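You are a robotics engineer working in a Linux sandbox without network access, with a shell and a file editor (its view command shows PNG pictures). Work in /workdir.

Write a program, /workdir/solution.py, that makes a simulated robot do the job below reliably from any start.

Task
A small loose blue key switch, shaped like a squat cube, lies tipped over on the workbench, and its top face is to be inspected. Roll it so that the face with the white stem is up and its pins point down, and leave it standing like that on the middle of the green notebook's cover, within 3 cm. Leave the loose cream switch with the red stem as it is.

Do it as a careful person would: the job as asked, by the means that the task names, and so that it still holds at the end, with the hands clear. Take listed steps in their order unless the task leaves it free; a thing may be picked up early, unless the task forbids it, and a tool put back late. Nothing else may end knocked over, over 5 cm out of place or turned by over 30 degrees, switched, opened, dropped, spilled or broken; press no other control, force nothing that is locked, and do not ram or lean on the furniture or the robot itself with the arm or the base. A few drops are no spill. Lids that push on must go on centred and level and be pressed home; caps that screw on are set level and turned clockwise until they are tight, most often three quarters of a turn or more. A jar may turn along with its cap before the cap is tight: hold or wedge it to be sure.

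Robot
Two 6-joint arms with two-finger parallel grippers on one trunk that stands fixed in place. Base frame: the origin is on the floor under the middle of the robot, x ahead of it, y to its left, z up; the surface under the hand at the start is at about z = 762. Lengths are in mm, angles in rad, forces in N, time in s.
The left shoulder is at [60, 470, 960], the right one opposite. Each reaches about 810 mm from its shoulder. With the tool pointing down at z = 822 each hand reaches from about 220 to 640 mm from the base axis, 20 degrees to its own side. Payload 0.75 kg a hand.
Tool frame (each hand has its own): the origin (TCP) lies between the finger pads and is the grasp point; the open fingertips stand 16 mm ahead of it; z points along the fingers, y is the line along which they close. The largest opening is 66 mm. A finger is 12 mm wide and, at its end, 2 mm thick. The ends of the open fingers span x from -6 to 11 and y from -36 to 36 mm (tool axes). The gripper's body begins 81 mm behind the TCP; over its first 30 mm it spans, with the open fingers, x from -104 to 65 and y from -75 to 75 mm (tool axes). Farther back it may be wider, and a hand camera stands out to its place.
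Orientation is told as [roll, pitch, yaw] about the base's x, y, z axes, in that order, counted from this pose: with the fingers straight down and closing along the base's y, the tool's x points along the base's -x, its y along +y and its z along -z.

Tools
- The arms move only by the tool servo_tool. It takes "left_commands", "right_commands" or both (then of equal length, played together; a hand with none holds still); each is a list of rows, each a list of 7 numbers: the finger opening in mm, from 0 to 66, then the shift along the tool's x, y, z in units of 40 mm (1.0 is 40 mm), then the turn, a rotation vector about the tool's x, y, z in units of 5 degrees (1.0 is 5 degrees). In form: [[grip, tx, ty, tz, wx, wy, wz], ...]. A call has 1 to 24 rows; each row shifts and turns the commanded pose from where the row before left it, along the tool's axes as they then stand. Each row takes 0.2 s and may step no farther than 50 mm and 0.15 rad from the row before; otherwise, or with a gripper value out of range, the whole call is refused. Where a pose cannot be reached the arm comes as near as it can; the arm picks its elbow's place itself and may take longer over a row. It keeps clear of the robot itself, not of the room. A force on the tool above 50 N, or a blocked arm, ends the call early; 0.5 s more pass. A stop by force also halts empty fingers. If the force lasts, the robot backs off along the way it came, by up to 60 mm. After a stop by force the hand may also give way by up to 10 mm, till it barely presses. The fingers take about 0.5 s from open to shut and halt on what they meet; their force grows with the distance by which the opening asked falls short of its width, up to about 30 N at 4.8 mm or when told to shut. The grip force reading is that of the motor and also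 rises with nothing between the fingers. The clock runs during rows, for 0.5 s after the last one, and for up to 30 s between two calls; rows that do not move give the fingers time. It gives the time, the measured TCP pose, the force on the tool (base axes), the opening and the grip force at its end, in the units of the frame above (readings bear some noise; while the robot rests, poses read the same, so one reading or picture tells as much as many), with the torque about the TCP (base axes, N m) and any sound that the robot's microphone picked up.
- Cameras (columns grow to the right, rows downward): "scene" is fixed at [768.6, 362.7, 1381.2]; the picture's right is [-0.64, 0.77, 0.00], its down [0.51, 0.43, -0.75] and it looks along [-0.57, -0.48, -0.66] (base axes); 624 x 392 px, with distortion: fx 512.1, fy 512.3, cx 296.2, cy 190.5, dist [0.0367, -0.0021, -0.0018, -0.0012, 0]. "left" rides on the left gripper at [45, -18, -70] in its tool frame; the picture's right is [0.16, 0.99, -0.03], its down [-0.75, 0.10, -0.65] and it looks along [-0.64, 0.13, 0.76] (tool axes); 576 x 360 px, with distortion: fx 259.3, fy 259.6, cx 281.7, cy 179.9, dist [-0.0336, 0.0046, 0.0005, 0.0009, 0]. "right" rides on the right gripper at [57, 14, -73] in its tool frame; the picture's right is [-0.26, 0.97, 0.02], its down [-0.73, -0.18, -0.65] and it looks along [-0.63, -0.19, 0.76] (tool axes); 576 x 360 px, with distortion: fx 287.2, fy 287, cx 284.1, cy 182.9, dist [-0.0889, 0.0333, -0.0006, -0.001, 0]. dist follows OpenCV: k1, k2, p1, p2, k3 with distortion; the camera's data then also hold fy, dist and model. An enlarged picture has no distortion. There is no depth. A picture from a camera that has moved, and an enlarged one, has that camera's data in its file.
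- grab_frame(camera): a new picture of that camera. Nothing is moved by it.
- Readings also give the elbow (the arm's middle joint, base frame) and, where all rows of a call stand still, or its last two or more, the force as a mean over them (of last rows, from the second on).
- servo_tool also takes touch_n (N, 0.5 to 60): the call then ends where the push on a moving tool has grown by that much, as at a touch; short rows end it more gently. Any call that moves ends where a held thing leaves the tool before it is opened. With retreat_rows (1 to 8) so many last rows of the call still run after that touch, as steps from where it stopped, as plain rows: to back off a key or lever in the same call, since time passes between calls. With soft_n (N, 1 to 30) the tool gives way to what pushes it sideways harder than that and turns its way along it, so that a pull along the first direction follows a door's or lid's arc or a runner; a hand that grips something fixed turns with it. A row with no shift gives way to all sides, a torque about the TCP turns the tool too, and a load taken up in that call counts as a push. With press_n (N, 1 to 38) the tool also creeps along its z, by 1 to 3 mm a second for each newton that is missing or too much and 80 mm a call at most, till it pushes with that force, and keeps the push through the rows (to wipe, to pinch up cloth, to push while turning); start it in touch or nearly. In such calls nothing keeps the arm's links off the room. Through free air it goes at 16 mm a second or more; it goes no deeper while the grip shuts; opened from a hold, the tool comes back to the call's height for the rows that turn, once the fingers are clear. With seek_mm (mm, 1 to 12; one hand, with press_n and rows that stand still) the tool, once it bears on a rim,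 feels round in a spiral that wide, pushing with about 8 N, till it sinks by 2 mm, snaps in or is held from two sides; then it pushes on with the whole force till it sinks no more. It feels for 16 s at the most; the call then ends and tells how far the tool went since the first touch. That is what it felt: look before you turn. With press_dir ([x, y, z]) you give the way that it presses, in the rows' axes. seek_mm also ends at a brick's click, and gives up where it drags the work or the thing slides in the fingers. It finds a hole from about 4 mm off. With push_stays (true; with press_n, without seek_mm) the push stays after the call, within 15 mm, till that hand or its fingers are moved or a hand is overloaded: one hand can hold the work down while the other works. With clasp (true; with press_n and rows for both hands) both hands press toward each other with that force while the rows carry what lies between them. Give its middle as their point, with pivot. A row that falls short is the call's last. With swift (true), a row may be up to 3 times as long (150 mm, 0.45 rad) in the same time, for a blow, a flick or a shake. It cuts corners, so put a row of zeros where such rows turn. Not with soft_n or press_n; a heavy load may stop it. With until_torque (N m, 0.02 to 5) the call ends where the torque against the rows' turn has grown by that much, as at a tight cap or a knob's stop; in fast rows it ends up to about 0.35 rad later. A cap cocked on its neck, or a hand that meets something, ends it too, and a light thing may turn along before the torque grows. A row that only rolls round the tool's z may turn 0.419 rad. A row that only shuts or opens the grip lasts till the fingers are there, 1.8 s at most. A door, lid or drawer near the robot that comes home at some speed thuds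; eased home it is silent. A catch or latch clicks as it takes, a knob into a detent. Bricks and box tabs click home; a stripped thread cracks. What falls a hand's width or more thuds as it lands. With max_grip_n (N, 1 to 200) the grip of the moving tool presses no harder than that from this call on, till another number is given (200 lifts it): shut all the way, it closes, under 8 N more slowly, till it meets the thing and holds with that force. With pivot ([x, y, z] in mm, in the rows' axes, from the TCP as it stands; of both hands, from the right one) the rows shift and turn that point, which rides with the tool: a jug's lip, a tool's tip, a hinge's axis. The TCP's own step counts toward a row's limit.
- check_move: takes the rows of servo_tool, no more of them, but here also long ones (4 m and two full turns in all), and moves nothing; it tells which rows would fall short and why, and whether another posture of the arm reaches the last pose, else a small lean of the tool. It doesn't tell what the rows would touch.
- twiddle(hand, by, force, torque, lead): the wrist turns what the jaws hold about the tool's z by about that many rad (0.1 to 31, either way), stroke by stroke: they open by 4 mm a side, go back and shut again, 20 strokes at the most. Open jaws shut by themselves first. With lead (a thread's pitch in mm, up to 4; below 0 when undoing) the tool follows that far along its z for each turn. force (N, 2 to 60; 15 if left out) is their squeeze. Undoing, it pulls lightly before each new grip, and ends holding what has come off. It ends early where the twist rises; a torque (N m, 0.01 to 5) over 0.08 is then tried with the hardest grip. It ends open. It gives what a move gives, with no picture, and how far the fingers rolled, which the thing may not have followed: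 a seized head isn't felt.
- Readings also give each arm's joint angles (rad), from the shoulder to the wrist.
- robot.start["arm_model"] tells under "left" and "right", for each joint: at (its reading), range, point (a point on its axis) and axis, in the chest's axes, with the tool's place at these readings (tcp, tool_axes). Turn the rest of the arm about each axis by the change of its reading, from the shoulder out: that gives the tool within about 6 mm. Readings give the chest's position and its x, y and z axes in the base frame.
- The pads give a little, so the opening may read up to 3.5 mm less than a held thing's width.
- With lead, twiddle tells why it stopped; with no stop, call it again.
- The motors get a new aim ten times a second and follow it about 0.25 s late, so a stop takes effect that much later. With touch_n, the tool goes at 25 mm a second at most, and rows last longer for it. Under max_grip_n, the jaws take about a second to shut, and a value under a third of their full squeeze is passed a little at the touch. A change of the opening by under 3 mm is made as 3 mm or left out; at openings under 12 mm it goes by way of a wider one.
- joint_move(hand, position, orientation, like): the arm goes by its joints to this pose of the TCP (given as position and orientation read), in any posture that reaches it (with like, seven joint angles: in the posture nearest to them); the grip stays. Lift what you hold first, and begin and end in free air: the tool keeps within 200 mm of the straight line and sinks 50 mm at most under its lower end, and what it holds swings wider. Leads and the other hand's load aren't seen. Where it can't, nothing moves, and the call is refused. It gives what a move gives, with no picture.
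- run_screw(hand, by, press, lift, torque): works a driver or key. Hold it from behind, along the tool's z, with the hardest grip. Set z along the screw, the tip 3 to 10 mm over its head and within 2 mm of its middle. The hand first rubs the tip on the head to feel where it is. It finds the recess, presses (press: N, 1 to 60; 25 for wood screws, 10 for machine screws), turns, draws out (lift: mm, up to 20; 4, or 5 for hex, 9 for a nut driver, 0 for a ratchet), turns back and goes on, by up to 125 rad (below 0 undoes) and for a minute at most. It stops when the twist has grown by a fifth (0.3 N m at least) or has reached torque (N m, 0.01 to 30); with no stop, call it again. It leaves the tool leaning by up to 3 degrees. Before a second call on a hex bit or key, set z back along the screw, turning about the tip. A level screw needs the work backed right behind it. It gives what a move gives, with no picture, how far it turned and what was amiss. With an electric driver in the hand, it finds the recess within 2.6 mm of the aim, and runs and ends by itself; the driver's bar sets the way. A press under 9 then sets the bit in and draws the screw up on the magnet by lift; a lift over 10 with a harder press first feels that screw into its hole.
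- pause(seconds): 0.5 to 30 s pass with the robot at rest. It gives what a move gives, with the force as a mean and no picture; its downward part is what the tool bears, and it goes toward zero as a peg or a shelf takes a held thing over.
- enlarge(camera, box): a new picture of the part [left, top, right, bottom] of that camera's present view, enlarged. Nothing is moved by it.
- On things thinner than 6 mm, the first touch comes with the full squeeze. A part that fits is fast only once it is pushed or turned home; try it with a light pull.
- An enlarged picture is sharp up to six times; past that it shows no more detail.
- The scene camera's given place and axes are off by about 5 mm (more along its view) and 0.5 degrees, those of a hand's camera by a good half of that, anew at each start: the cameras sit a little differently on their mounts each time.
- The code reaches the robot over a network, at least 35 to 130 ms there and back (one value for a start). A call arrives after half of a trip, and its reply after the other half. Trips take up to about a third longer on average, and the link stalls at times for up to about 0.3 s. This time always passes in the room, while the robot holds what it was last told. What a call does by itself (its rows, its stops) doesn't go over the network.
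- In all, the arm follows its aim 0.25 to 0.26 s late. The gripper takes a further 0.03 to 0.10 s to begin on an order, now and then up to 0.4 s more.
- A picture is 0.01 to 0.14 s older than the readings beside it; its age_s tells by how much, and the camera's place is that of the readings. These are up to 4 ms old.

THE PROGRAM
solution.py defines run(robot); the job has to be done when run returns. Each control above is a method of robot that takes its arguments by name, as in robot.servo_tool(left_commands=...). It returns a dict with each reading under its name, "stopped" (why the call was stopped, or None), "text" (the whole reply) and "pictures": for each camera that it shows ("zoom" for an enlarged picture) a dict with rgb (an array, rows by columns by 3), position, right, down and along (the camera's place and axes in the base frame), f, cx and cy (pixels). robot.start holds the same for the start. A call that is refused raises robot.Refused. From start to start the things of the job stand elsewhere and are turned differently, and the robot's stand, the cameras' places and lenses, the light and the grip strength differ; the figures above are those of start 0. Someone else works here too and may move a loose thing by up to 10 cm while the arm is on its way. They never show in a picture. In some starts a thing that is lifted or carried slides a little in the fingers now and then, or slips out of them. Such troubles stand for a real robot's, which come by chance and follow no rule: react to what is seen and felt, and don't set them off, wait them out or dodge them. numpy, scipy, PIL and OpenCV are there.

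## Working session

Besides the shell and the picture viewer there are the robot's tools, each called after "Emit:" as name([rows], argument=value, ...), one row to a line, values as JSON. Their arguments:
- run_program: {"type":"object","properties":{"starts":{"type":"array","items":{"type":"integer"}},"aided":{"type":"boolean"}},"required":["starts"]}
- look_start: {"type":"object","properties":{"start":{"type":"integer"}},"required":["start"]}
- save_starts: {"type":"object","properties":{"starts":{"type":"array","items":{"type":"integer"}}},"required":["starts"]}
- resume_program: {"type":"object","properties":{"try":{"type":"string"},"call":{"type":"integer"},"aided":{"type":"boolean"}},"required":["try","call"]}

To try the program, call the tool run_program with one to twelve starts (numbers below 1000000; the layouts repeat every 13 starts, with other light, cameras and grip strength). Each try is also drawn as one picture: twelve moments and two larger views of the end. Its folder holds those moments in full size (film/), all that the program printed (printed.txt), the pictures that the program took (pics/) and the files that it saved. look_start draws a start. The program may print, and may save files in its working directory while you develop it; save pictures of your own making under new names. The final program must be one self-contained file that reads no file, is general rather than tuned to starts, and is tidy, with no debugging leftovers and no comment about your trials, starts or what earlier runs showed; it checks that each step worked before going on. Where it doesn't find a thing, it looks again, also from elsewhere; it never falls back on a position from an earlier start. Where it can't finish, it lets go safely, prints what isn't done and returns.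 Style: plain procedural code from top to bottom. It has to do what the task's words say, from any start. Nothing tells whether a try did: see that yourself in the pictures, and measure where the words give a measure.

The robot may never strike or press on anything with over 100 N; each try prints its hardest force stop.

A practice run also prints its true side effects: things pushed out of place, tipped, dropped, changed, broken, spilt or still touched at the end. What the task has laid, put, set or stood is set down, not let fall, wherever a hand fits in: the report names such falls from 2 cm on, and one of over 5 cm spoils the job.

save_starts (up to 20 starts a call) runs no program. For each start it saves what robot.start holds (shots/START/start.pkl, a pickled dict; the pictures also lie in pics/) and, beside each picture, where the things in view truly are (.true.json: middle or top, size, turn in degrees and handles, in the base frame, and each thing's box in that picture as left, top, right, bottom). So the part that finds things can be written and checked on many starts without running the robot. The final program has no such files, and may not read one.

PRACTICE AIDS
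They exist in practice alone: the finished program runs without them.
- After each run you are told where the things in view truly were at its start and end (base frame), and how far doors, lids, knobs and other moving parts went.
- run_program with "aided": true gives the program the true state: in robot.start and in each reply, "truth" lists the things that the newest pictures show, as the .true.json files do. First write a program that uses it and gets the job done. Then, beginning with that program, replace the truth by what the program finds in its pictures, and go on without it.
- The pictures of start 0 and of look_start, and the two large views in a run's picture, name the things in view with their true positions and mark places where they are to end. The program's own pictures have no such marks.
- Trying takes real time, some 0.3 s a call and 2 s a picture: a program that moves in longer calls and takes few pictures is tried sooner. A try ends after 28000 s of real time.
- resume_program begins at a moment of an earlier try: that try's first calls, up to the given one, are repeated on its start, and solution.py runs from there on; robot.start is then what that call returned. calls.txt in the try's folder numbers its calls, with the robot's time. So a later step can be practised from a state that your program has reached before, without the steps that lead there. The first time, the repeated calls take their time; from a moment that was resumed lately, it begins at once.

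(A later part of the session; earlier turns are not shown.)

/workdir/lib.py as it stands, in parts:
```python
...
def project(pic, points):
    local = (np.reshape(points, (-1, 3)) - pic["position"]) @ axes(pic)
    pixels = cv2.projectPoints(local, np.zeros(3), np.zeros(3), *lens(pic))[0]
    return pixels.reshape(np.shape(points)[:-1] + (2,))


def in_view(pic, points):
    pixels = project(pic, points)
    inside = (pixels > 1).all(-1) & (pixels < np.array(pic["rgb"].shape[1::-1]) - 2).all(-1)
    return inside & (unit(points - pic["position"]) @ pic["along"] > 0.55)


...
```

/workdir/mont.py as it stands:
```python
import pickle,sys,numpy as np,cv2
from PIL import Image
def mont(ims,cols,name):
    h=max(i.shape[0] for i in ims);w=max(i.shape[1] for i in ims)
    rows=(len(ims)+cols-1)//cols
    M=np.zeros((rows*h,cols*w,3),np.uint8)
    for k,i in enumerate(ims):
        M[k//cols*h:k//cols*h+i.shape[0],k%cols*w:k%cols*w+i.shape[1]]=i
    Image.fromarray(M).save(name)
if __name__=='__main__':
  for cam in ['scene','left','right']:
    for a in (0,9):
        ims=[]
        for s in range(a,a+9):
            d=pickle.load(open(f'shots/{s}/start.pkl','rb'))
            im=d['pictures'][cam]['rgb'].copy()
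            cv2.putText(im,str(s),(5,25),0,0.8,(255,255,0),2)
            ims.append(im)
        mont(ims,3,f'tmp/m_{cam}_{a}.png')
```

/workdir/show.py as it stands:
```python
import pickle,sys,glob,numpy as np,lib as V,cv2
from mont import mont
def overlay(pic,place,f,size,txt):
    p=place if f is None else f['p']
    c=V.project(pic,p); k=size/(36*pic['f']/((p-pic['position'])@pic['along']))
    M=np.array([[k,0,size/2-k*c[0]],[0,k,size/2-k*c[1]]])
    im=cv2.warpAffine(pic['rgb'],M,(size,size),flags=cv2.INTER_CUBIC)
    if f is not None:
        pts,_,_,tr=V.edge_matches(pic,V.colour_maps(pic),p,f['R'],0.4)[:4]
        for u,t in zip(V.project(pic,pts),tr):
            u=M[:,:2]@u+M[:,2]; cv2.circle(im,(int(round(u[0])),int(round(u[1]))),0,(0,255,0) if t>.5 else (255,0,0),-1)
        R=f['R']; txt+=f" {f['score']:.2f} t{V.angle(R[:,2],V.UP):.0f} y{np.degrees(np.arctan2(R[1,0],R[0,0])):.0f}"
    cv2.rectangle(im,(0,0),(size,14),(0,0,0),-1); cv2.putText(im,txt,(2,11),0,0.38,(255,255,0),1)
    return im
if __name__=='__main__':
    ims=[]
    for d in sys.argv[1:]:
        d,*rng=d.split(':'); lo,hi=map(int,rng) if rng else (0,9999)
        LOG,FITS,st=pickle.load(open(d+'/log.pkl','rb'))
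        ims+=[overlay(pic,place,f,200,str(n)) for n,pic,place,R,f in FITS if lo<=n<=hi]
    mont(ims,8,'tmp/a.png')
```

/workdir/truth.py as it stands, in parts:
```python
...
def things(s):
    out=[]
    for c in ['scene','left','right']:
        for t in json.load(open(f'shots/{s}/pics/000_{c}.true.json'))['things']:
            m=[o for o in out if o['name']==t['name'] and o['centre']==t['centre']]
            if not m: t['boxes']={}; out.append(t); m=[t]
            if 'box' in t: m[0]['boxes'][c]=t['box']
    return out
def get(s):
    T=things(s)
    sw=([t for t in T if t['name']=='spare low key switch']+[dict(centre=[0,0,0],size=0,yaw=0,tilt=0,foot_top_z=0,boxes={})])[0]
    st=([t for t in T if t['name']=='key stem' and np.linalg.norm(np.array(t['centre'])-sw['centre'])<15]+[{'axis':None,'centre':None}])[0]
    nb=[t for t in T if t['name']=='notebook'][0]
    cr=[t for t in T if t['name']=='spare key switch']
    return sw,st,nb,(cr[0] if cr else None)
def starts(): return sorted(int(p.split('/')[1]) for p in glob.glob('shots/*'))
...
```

View /workdir/runs/007_start0/film.png

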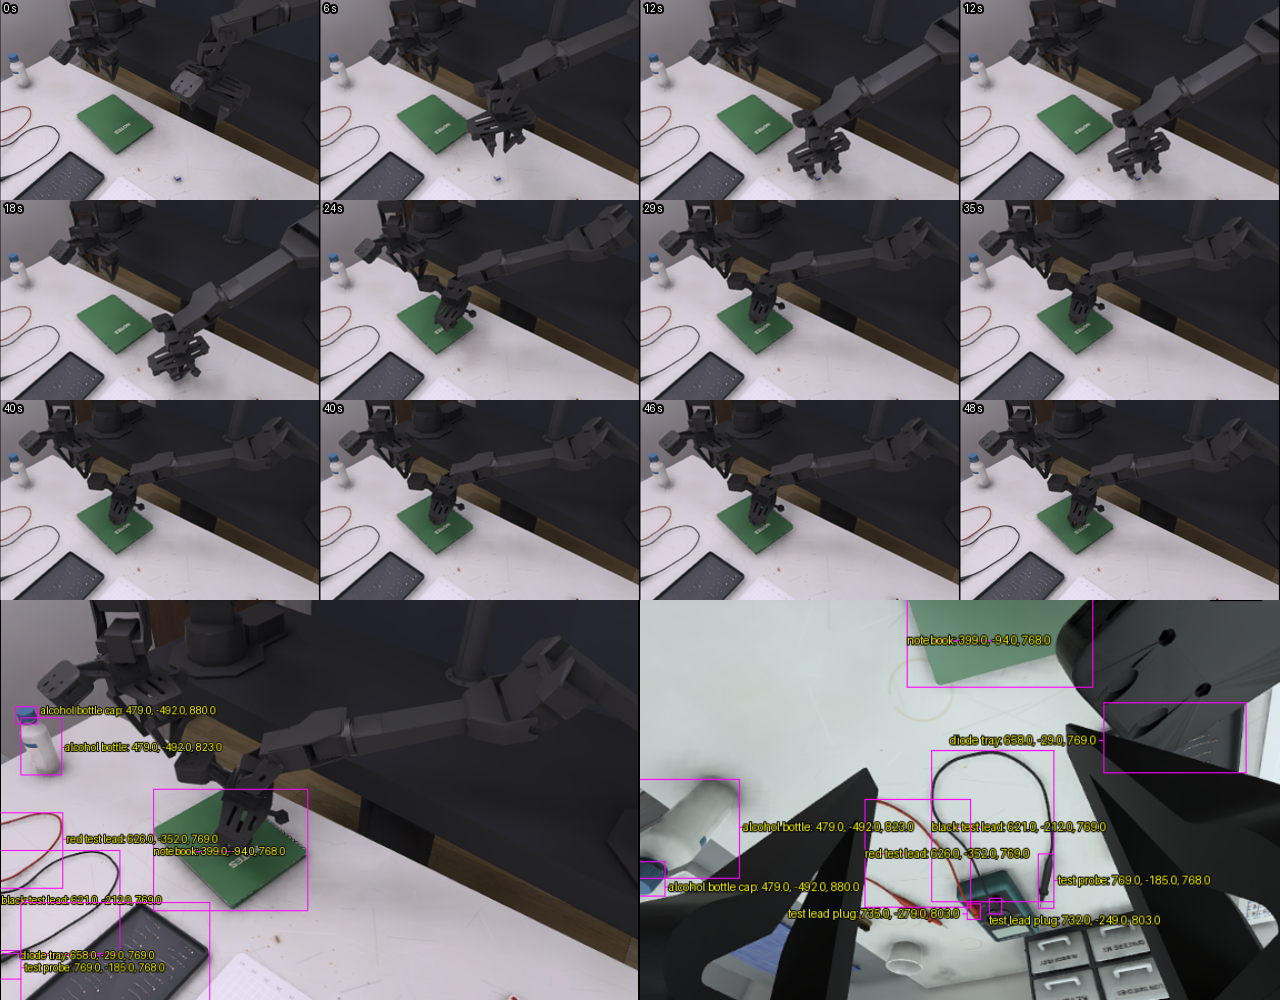

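```bash
cd /workdir && export OMP_NUM_THREADS=1 && cat src/[a-e]_*.py > lib.py && python3 show.py runs/007_start0 && python3 -c "
import pickle,numpy as np
LOG,F,st=pickle.load(open('runs/007_start0/log.pkl','rb'))
print(st.keys())
print(st['arm_model'])
for i in (17,18,19,20,21,22): print(i,LOG[i][0],LOG[i][2]['text'][:700])
print([ (t['name'],t['centre'],t.get('size')) for t in st['truth']])
"
```

```text
dict_keys(['stopped', 'text', 't', 'left_position', 'left_orientation', 'left_wrist_force', 'left_moment', 'left_grip_width', 'left_finger_force', 'left_joint angles', 'left_elbow', 'right_position', 'right_orientation', 'right_wrist_force', 'right_moment', 'right_grip_width', 'right_finger_force', 'right_joint angles', 'right_elbow', 'chest position', 'chest axes', 'truth', 'pictures', 'arm_model'])
{'left': {'at': [0.72361, 0.21799, 0.0, 1.60047, -0.00087, 1.3371, 0.72152], 'range': [[-3.05433, 3.05433], [-1.81514, 1.22173], [0.0, 0.0], [0.03491, 3.10669], [-3.05433, 3.05433], [-1.8326, 2.19911], [-3.05433, 3.05433]], 'point': [[60.0, 470.0, -48.0], [60.0, 470.0, 0.0], [60.0, 470.0, 0.0], [152.2, 388.6, 280.0], [297.5, 260.2, 231.0], [370.2, 196.0, 206.5], [369.1, 197.0, 101.8]], 'axis': [[0.0, 0.0, -1.0], [0.6621, 0.7494, 0.0], [0.0, 0.0, 0.0], [0.6621, 0.7494, 0.0], [-0.7266, 0.6419, 0.2451], [0.6622, 0.7493, 0.0008], [0.0099, -0.0099, 0.9999]], 'slides': [False, False, False, False, False, False, False], 'tcp': [368.3, 198.0, 6.8], 'tool_axes': [[-1.0, 0.0015, 0.0091], [0.0015, 1.0, 0.0098], [-0.0091, 0.0099, -0.9999]]}, 'right': {'at': [0.80425, 0.51156, 0.0, 1.22138, -0.0014, 1.42733, 0.80146], 'range': [[-3.05433, 3.05433], [-1.81514, 1.22173], [0.0, 0.0], [0.03491, 3.10669], [-3.05433, 3.05433], [-1.8326, 2.19911], [-3.05433, 3.05433]], 'point': [[60.0, -470.0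, -48.1], [60.0, -470.0, 0.0], [60.0, -470.0, 0.0], [197.9, -326.8, 232.4], [334.8, -184.6, 200.1], [403.3, -113.6, 184.0], [402.0, -115.1, 79.3]], 'axis': [[0.0, 0.0, 1.0], [-0.7203, 0.6937, 0.0], [0.0, 0.0, 0.0], [-0.7203, 0.6937, 0.0], [0.6846, 0.7108, -0.1615], [-0.7204, 0.6935, -0.0013], [-0.012, -0.0144, -0.9998]], 'slides': [False, False, False, False, False, False, False], 'tcp': [401.0, -116.4, -15.7], 'tool_axes': [[-0.9999, -0.0021, 0.0112], [-0.0023, 0.9999, -0.0144], [-0.0112, -0.0144, -0.9998]]}}
17 servo_tool t: 24.4
left_position: [420.5, -9.7, 809.3]
left_orientation: [0.011, -0.257, -1.244]
left_wrist_force: [14.6, -17.9, -3.4]
left_moment: [0.07, 0.19, 0.05]
left_grip_width: 14.5
left_finger_force: 10.1
left_joint angles: [0.901, 0.881, 0.0, 1.037, 0.091, 0.981, -0.384]
left_elbow: [227.1, 259.1, 1104.9]
right_position: [424.2, -144.2, 944.5]
right_orientation: [-0.059, -0.02, -0.038]
right_wrist_force: [1.4, 0.7, 0.2]
right_moment: [-0.25, 0.17, -0.01]
right_grip_width: 66.0
right_finger_force: 0.0
right_joint angles: [0.752, 0.511, 0.0, 1.223, -0.054, 1.438, 0.798]
right_elbow: [204.8, -333.9, 1193.0]
left joints allow a turn about the tool's z of: [2.618, -3.316]
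chest position: [-0.0, 0.1
18 enlarge 2.40 times; it has an f, cx and cy of its own
19 servo_tool t: 26.4
left_position: [420.6, -37.6, 803.6]
left_orientation: [-0.028, -0.3, -1.103]
left_wrist_force: [15.0, -20.5, -2.6]
left_moment: [0.18, 0.16, 0.01]
left_grip_width: 14.5
left_finger_force: 10.4
left_joint angles: [0.929, 0.955, 0.0, 0.92, 0.096, 0.977, -0.223]
left_elbow: [227.0, 246.1, 1085.0]
right_position: [437.3, -160.2, 953.2]
right_orientation: [-0.069, -0.045, -0.061]
right_wrist_force: [-0.1, -1.0, 2.1]
right_moment: [-0.26, 0.12, 0.01]
right_grip_width: 66.0
right_finger_force: 0.1
right_joint angles: [0.721, 0.494, 0.0, 1.223, -0.082, 1.443, 0.794]
right_elbow: [206.1, -342.0, 1196.1]
left joints allow a turn about the tool's z of: [2.793, -3.142]
chest position: [-0.0, 0.
20 servo_tool t: 29.4
left_position: [417.8, -62.2, 800.3]
left_orientation: [-0.063, -0.344, -1.012]
left_wrist_force: [13.7, -20.3, -2.2]
left_moment: [0.19, 0.3, 0.02]
left_grip_width: 14.5
left_finger_force: 10.2
left_joint angles: [0.953, 1.012, 0.0, 0.831, 0.101, 0.962, -0.113]
left_elbow: [226.0, 236.9, 1068.9]
right_position: [445.8, -171.3, 958.2]
right_orientation: [-0.077, -0.063, -0.077]
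right_wrist_force: [-1.1, -1.7, 1.1]
right_moment: [-0.24, 0.21, 0.02]
right_grip_width: 66.0
right_finger_force: 0.0
right_joint angles: [0.7, 0.483, 0.0, 1.225, -0.099, 1.443, 0.791]
right_elbow: [207.0, -346.1, 1198.1]
left joints allow a turn about the tool's z of: [2.793, -3.142]
chest position: [-0.0, 0.
21 servo_tool t: 30.3
left_position: [418.0, -62.1, 799.8]
left_orientation: [-0.063, -0.345, -1.012]
left_wrist_force: [10.8, -15.8, -1.0]
left_moment: [0.2, 0.34, -0.01]
left_grip_width: 14.5
left_finger_force: 9.7
left_joint angles: [0.953, 1.012, 0.0, 0.834, 0.099, 0.958, -0.115]
left_elbow: [226.0, 236.9, 1068.9]
right_position: [445.8, -171.3, 958.2]
right_orientation: [-0.077, -0.063, -0.077]
right_wrist_force: [2.4, 2.0, 1.8]
right_moment: [-0.31, 0.19, 0.03]
right_grip_width: 66.0
right_finger_force: 0.1
right_joint angles: [0.7, 0.483, 0.0, 1.225, -0.099, 1.443, 0.791]
right_elbow: [207.0, -346.1, 1198.1]
left joints allow a turn about the tool's z of: [2.793, -3.142]
chest position: [-0.0, 0.1,
22 enlarge 2.40 times; it has an f, cx and cy of its own
[('spare low key switch', [437.0, 180.0, 767.0], [15.0, 15.0, 11.0]), ('notebook', [399.0, -94.0, 768.0], [155.0, 210.0, 13.0]), ('key stem', [436.0, 178.0, 773.0], None), ('key stem', [366.0, 364.0, 778.0], None), ('spare key switch', [366.0, 364.0, 769.0], [15.0, 15.0, 15.0]), ('row wire', [520.0, 305.0, 765.0], [73.0, 1.0, 1.0]), ('row wire', [529.0, 309.0, 765.0], [73.0, 1.0, 1.0]), ('row wire', [537.0, 329.0, 765.0], [73.0, 2.0, 1.0]), ('black test lead', [621.0, -212.0, 769.0], None), ('row wire', [545.0, 341.0, 765.0], [73.0, 1.0, 1.0]), ('row four number seven low key switch', [587.0, 302.0, 777.0], [15.0, 15.0, 11.0]), ('row four number six low key switch', [595.0, 285.0, 777.0], [15.0, 15.0, 11.0]),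 ('row four number eight low key switch', [579.0, 318.0, 777.0], [15.0, 15.0, 11.0]), ('row four number five low key switch', [603.0, 269.0, 777.0], [15.0, 15.0, 11.0]), ('row four number nine low key switch', [571.0, 334.0, 777.0], [15.0, 15.0, 11.0]), ('row four number four low key switch', [611.0, 252.0, 777.0], [15.0, 15.0, 11.0])]
```

View /workdir/tmp/a.png

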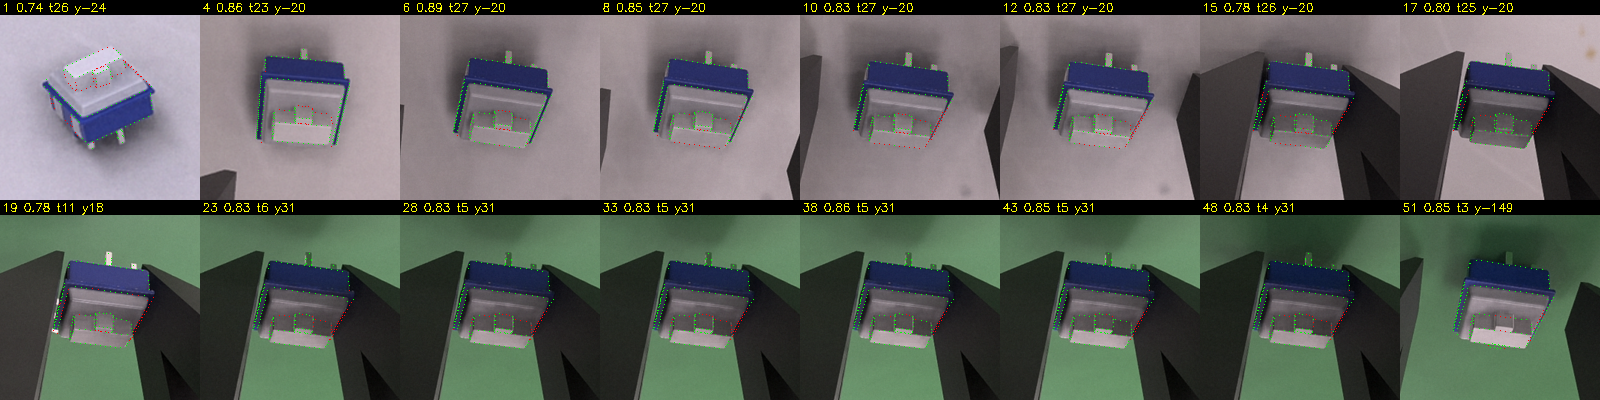

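```bash
cd /workdir && export OMP_NUM_THREADS=1 && python3 -c "
import truth,pickle,numpy as np,collections
np.set_printoptions(precision=0,suppress=True,linewidth=200)
by=collections.defaultdict(list); tall=collections.defaultdict(list)
for s in truth.starts():
    sw,st,nb,cr=truth.get(s); d=pickle.load(open(f'shots/{s}/start.pkl','rb'))
    by[s%13].append((s,sw['centre'][:2],sw['yaw'],sw['tilt'],nb['centre'][:2],np.array(d['pictures']['scene']['position']).round().astype(int).tolist()))
    z=nb['foot_top_z'][0]
    for t in truth.things(s):
        if t.get('foot_top_z') and t['foot_top_z'][1]>z+22: tall[t['name']].append((s,t['centre'][0],t['centre'][1],t['foot_top_z'][1]-z))
for k in sorted(by):
    v=by[k]; print(k,v[0][1],v[0][4],'yaw/tilt',[(int(x[2]),int(x[3])) for x in v],'cam',v[0][5],v[1][5],v[2][5])
for n,v in tall.items():
    a=np.array(v); print(n,len(v),'x',a[:,1].min(),a[:,1].max(),'y',a[:,2].min(),a[:,2].max(),'h',a[:,3].max())
"
```

```text
0 [437.0, 180.0] [399.0, -94.0] yaw/tilt [(-24, 27), (-24, 27), (-41, 3), (-25, 27), (-24, 27), (-25, 27), (-41, 3)] cam [769, 363, 1381] [883, 211, 1362] [746, 412, 1366]
1 [515.0, 79.0] [364.0, -121.0] yaw/tilt [(-30, 27), (-30, 27), (-30, 27), (-18, 3), (-18, 3), (-30, 27), (-30, 27)] cam [722, -472, 1357] [857, 94, 1401] [708, 265, 1471]
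2 [301.0, -164.0] [422.0, -328.0] yaw/tilt [(167, 27), (152, 3), (168, 27), (168, 27), (168, 27), (167, 27), (167, 27)] cam [774, 274, 1288] [860, -120, 1471] [660, -638, 1487]
3 [384.0, 213.0] [396.0, -26.0] yaw/tilt [(-32, 27), (-32, 27), (-33, 27), (-33, 27), (-16, 3), (-33, 27), (-32, 27)] cam [736, -324, 1436] [-112, 344, 1426] [772, -339, 1401]
4 [593.0, 115.0] [509.0, -122.0] yaw/tilt [(-112, 27), (-113, 27), (-113, 27), (-113, 27), (-129, 3), (-113, 27)] cam [788, -438, 1483] [1004, -60, 1423] [888, -183, 1693]
5 [284.0, -11.0] [327.0, -249.0] yaw/tilt [(-33, 27), (-36, 3), (-33, 27), (-36, 3), (-33, 27), (-33, 27)] cam [547, -496, 1524] [632, -349, 1540] [806, -441, 1329]
6 [457.0, -151.0] [401.0, -441.0] yaw/tilt [(70, 27), (89, 3), (70, 27), (69, 27), (69, 27), (69, 27)] cam [718, -671, 1523] [924, -146, 1337] [708, 278, 1360]
7 [583.0, 110.0] [437.0, -157.0] yaw/tilt [(96, 27), (96, 27), (96, 27), (96, 27), (87, 3), (96, 27)] cam [298, -648, 1400] [898, 273, 1353] [840, 116, 1488]
8 [481.0, 215.0] [404.0, -90.0] yaw/tilt [(171, 27), (170, 27), (171, 27), (171, 27), (171, 27)] cam [766, 207, 1547] [818, 456, 1345] [858, -258, 1378]
9 [427.0, 109.0] [351.0, -159.0] yaw/tilt [(166, 27), (177, 3), (166, 27), (166, 27), (177, 3)] cam [894, -28, 1369] [806, -44, 1473] [-62, 364, 1424]
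10 [275.0, -140.0] [308.0, -380.0] yaw/tilt [(25, 27), (25, 27), (25, 27), (24, 27), (28, 3), (25, 27)] cam [193, 313, 1464] [882, -43, 1301] [335, -1092, 1636]
11 [384.0, -24.0] [456.0, -298.0] yaw/tilt [(49, 3), (49, 3), (49, 3), (32, 27), (32, 27), (32, 27)] cam [886, -60, 1498] [827, -577, 1424] [980, 142, 1294]
12 [301.0, 138.0] [374.0, -109.0] yaw/tilt [(-16, 27), (-16, 27), (-17, 27), (-17, 27), (-21, 3), (-17, 27)] cam [-136, 536, 1820] [670, 456, 1404] [687, 490, 1282]
alcohol bottle cap 46 x 319.0 579.0 y -686.0 422.0 h 127.0
alcohol bottle 45 x 319.0 579.0 y -686.0 422.0 h 123.0
soldering iron 1 x 661.0 661.0 y 120.0 120.0 h 39.0
iron stand 3 x 697.0 734.0 y 404.0 444.0 h 54.0
test lead plug 2 x 680.0 682.0 y -491.0 -461.0 h 53.0
```

```bash
cd /workdir && export OMP_NUM_THREADS=1 && python3 -c "
import truth,pickle,numpy as np,collections,cv2
from mont import mont
by=collections.defaultdict(list); names=collections.Counter()
for s in truth.starts():
    for t in truth.things(s):
        if t['name']=='alcohol bottle': by[s%13].append(tuple(int(v) for v in t['centre'][:2]))
        if 'row' not in t['name']: names[t['name']]+=1
for k in sorted(by): print(k,set(by[k]))
print(names)
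ims=[]
for s in [0,1,2,3,4,5,6,7,8,9,10,11,12,16,35,36]:
    d=pickle.load(open(f'shots/{s}/start.pkl','rb')); im=cv2.resize(d['pictures']['scene']['rgb'],(468,294)); cv2.putText(im,str(s),(5,25),0,0.8,(255,255,0),2); ims.append(im)
mont(ims,4,'tmp/a.png')
P=np.array([[pickle.load(open(f'shots/{s}/start.pkl','rb'))[h+'_position'] for h in ('left','right')] for s in truth.starts()]); print(P.min(0),P.max(0))
"
```

```text
1 {(460, -483)}
2 {(423, -564), (423, -563)}
3 {(511, 422)}
4 {(579, -430)}
5 {(392, -617), (392, -616)}
6 {(424, -686), (508, -454)}
7 {(531, -419)}
9 {(466, -493)}
10 {(377, -590), (319, -604), (370, -589), (443, -532), (369, -590)}
11 {(404, -552)}
12 {(484, -493), (532, -441)}
Counter({'key stem': 106, 'spare low key switch': 80, 'notebook': 80, 'spare key switch': 72, 'alcohol bottle cap': 46, 'alcohol bottle': 45, 'black test lead': 26, 'diode tray': 14, 'red test lead': 8, 'solder wire': 4, 'soldering iron cord': 3, 'iron stand': 3, 'test lead plug': 2, 'socket block switch': 1, 'soldering iron': 1, 'keyboard': 1})
[[ 283.9  -54.4  906.7]
 [ 251.7 -484.6  914.2]] [[ 446.9  770.6 1059.1]
 [ 450.2  -24.5 1055.1]]
```

View /workdir/tmp/a.png

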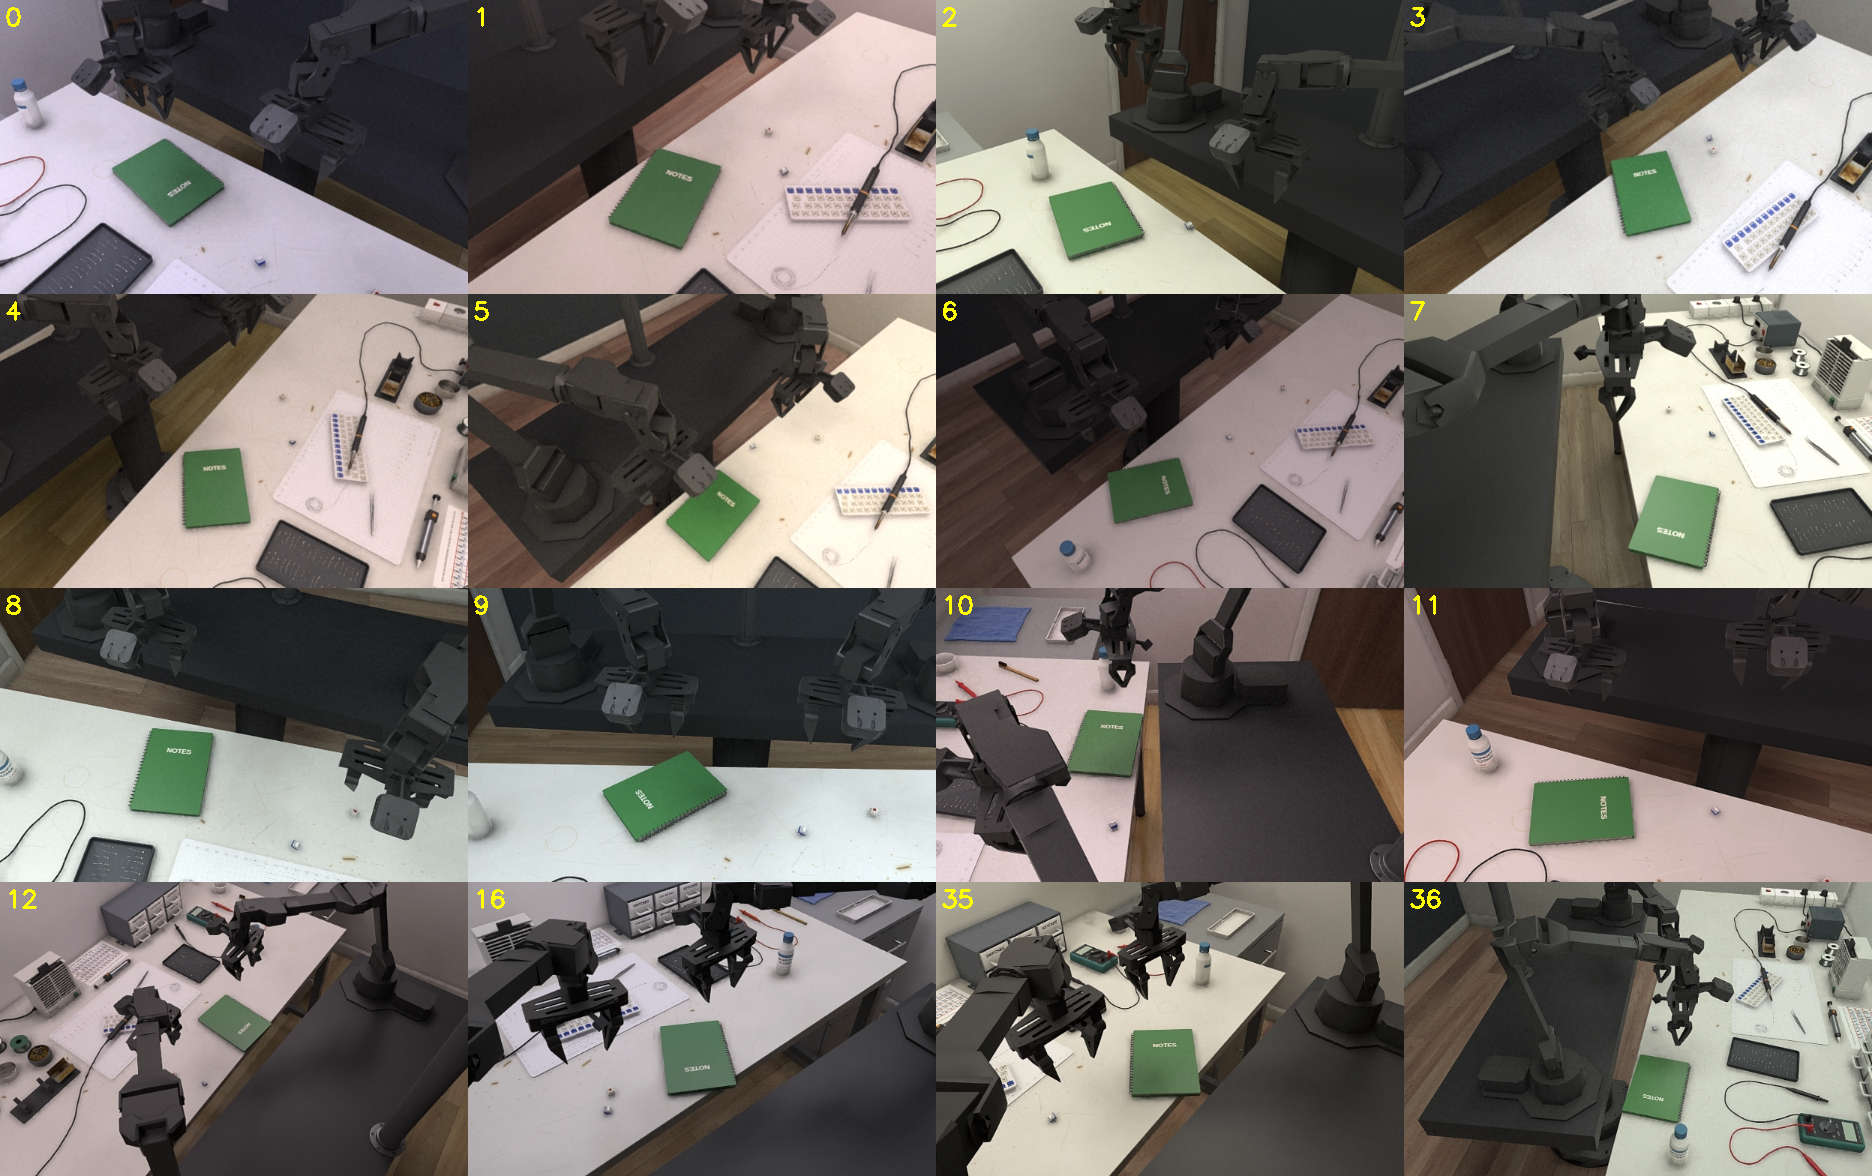

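Emit:
save_starts(starts=[100,101,102,103,104,105,106,107,108,109,110,111,112,113,114,115,116,117,118,119])

```text
shots/100: start.pkl, pics/000_scene.true.json, pics/000_right.true.json, pics/000_left.true.json
shots/101: start.pkl, pics/000_scene.true.json, pics/000_right.true.json, pics/000_left.true.json
shots/102: start.pkl, pics/000_scene.true.json, pics/000_right.true.json, pics/000_left.true.json
shots/103: start.pkl, pics/000_scene.true.json, pics/000_right.true.json, pics/000_left.true.json
shots/104: start.pkl, pics/000_scene.true.json, pics/000_right.true.json, pics/000_left.true.json
shots/105: start.pkl, pics/000_scene.true.json, pics/000_right.true.json, pics/000_left.true.json
shots/106: start.pkl, pics/000_scene.true.json, pics/000_right.true.json, pics/000_left.true.json
shots/107: start.pkl, pics/000_scene.true.json, pics/000_right.true.json, pics/000_left.true.json
shots/108: start.pkl, pics/000_scene.true.json, pics/000_right.true.json, pics/000_left.true.json
shots/109: start.pkl, pics/000_scene.true.json, pics/000_right.true.json, pics/000_left.true.json
shots/110: start.pkl, pics/000_scene.true.json, pics/000_right.true.json, pics/000_left.true.json
shots/111: start.pkl, pics/000_scene.true.json, pics/000_right.true.json, pics/000_left.true.json
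shots/112: start.pkl, pics/000_scene.true.json, pics/000_right.true.json, pics/000_left.true.json
shots/113: start.pkl, pics/000_scene.true.json, pics/000_right.true.json, pics/000_left.true.json
shots/114: start.pkl, pics/000_scene.true.json, pics/000_right.true.json, pics/000_left.true.json
shots/115: start.pkl, pics/000_scene.true.json, pics/000_right.true.json, pics/000_left.true.json
shots/116: start.pkl, pics/000_scene.true.json, pics/000_right.true.json, pics/000_left.true.json
shots/117: start.pkl, pics/000_scene.true.json, pics/000_right.true.json, pics/000_left.true.json
shots/118: start.pkl, pics/000_scene.true.json, pics/000_right.true.json, pics/000_left.true.json
shots/119: start.pkl, pics/000_scene.true.json, pics/000_right.true.json, pics/000_left.true.json
```

```bash
cd /workdir && export OMP_NUM_THREADS=1 && python3 -c "
import truth,pickle,numpy as np,cv2,lib as V
from mont import mont
odd=[s for s in truth.starts() for t in truth.things(s) if t['name']=='alcohol bottle' and tuple(int(v) for v in t['centre'][:2]) in [(508,-454),(511,422),(443,-532)]]
print(odd)
ims=[]
for s in [10,36,2]+odd:
    pic=pickle.load(open(f'shots/{s}/start.pkl','rb'))['pictures']['scene']; im=(255*(pic['rgb']/255)**0.6).astype(np.uint8).copy()
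    for x,z,c in [(170,833,(255,0,0)),(200,833,(0,255,0))]:
        P=np.array([[x,y,z] for y in range(-700,700,20)],float)
        for u in V.project(pic,P[V.in_view(pic,P)]): cv2.circle(im,(int(u[0]),int(u[1])),1,c,-1)
    cv2.putText(im,str(s),(5,25),0,0.8,(255,255,0),2); ims.append(im)
mont(ims,3,'tmp/a.png')
"
```

```text
[19, 55, 50073]
```

View /workdir/tmp/a.png

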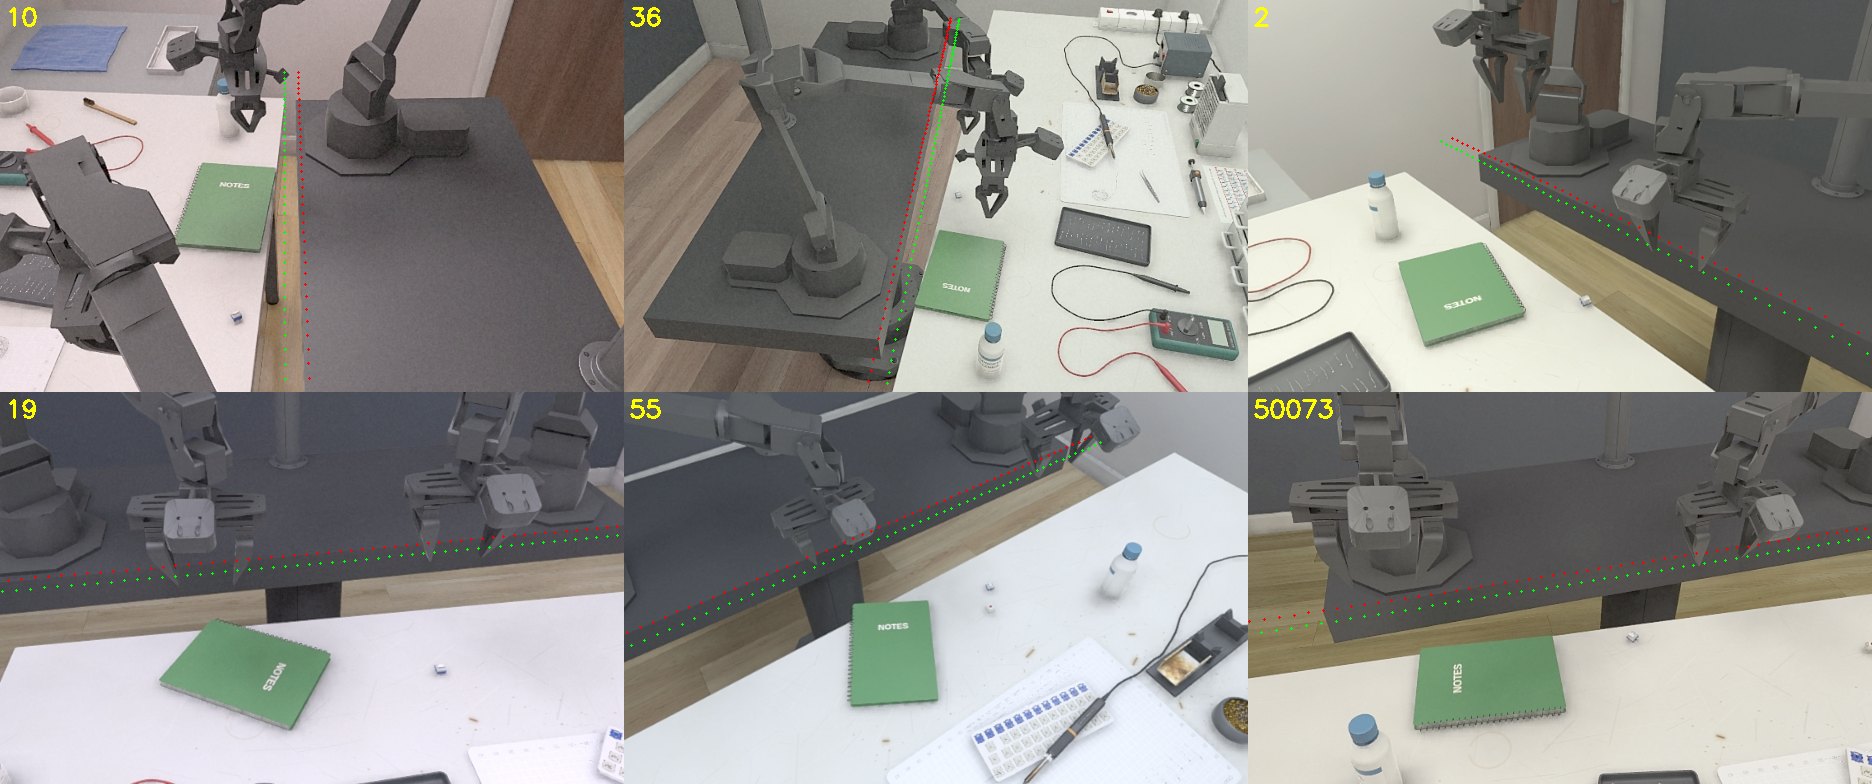

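```bash
cd /workdir && export OMP_NUM_THREADS=1 && python3 -c "
import truth,numpy as np
for t in truth.things(19):
    if 'row' not in t['name'] and 'stem' not in t['name']: print(t['name'],t['centre'],t.get('foot_top_z'),t['boxes'])
for s in truth.starts():
    sw,st,nb,cr=truth.get(s)
    b=[t for t in truth.things(s) if t['name']=='alcohol bottle']
    if b:
        d=np.linalg.norm(np.subtract(b[0]['centre'],nb['centre'])[:2]); e=np.linalg.norm(np.subtract(b[0]['centre'],sw['centre'])[:2])
        if d<215 or e<260: print(s,s%13,b[0]['centre'],round(d),round(e))
    if 100<=s<120: print(' ',s,s%13,sw['centre'],sw['tilt'],sw['size'],nb['centre'],nb['size'],sorted({t['name'] for t in truth.things(s) if 'row' not in t['name']}-{'key stem','notebook','spare key switch','spare low key switch','alcohol bottle','alcohol bottle cap','black test lead','red test lead','diode tray'}))
"
```

```text
spare low key switch [407.0, 141.0, 764.0] [758.0, 769.0] {'scene': [434, 272, 447, 282], 'left': [298, 50, 320, 73]}
notebook [359.0, -139.0, 765.0] [758.0, 771.0] {'scene': [159, 226, 331, 340], 'left': [-19, -6, 108, 73], 'right': [188, -3, 469, 141]}
red test lead [605.0, -258.0, 766.0] None {'scene': [117, 387, 188, 403], 'right': [227, 207, 320, 309]}
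black test lead [632.0, -137.0, 766.0] None {'scene': [233, 390, 298, 402], 'left': [-13, 202, -5, 228], 'right': [318, 196, 413, 306]}
solder wire [639.0, 159.0, 765.0] [761.0, 769.0] {'left': [259, 233, 275, 248]}
alcohol bottle [508.0, -454.0, 820.0] [758.0, 881.0] {'scene': [-25, 340, 12, 405], 'right': [88, 222, 127, 250]}
55 3 [511.0, 422.0, 814.0] 463 244
  100 9 [427.0, 109.0, 760.0] 27 [15.0, 15.0, 11.0] [351.0, -159.0, 761.0] [155.0, 210.0, 13.0] []
  101 10 [275.0, -140.0, 758.0] 27 [15.0, 15.0, 11.0] [308.0, -380.0, 759.0] [155.0, 210.0, 13.0] []
  102 11 [394.0, -27.0, 759.0] 27 [15.0, 15.0, 11.0] [456.0, -298.0, 760.0] [155.0, 210.0, 13.0] ['test lead plug']
  103 12 [301.0, 138.0, 767.0] 27 [15.0, 15.0, 11.0] [374.0, -109.0, 768.0] [155.0, 210.0, 13.0] []
  104 0 [428.0, 189.0, 767.0] 3 [15.0, 15.0, 11.0] [399.0, -94.0, 768.0] [155.0, 210.0, 13.0] []
  105 1 [514.0, 78.0, 758.0] 27 [15.0, 15.0, 11.0] [364.0, -121.0, 759.0] [155.0, 210.0, 13.0] []
  106 2 [301.0, -164.0, 763.0] 27 [15.0, 15.0, 11.0] [422.0, -328.0, 764.0] [155.0, 210.0, 13.0] []
  107 3 [384.0, 213.0, 757.0] 27 [15.0, 15.0, 11.0] [396.0, -26.0, 759.0] [155.0, 210.0, 13.0] []
  108 4 [593.0, 115.0, 774.0] 27 [15.0, 15.0, 11.0] [509.0, -122.0, 776.0] [155.0, 210.0, 13.0] ['solder wire']
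  109 5 [290.0, -18.0, 771.0] 3 [15.0, 15.0, 11.0] [327.0, -249.0, 773.0] [155.0, 210.0, 13.0] []
  110 6 [457.0, -151.0, 764.0] 27 [15.0, 15.0, 11.0] [401.0, -441.0, 765.0] [155.0, 210.0, 13.0] []
  111 7 [584.0, 110.0, 762.0] 27 [15.0, 15.0, 11.0] [437.0, -157.0, 763.0] [155.0, 210.0, 13.0] []
  112 8 [480.0, 215.0, 768.0] 27 [15.0, 15.0, 11.0] [404.0, -90.0, 769.0] [155.0, 210.0, 13.0] []
  113 9 [427.0, 109.0, 760.0] 27 [15.0, 15.0, 11.0] [351.0, -159.0, 761.0] [155.0, 210.0, 13.0] ['solder wire']
  114 10 [276.0, -139.0, 758.0] 27 [15.0, 15.0, 11.0] [308.0, -380.0, 759.0] [155.0, 210.0, 13.0] []
  115 11 [384.0, -24.0, 759.0] 3 [15.0, 15.0, 11.0] [456.0, -298.0, 760.0] [155.0, 210.0, 13.0] []
  116 12 [254.0, 100.0, 767.0] 3 [15.0, 15.0, 11.0] [327.0, -162.0, 768.0] [155.0, 210.0, 13.0] []
  117 0 [437.0, 180.0, 767.0] 27 [15.0, 15.0, 11.0] [399.0, -94.0, 768.0] [155.0, 210.0, 13.0] ['solder wire', 'test lead plug', 'test probe']
  118 1 [514.0, 78.0, 758.0] 27 [15.0, 15.0, 11.0] [364.0, -121.0, 759.0] [155.0, 210.0, 13.0] []
  119 2 [301.0, -164.0, 763.0] 27 [15.0, 15.0, 11.0] [422.0, -328.0, 764.0] [155.0, 210.0, 13.0] []
50073 10 [443.0, -532.0, 814.0] 203 426
```

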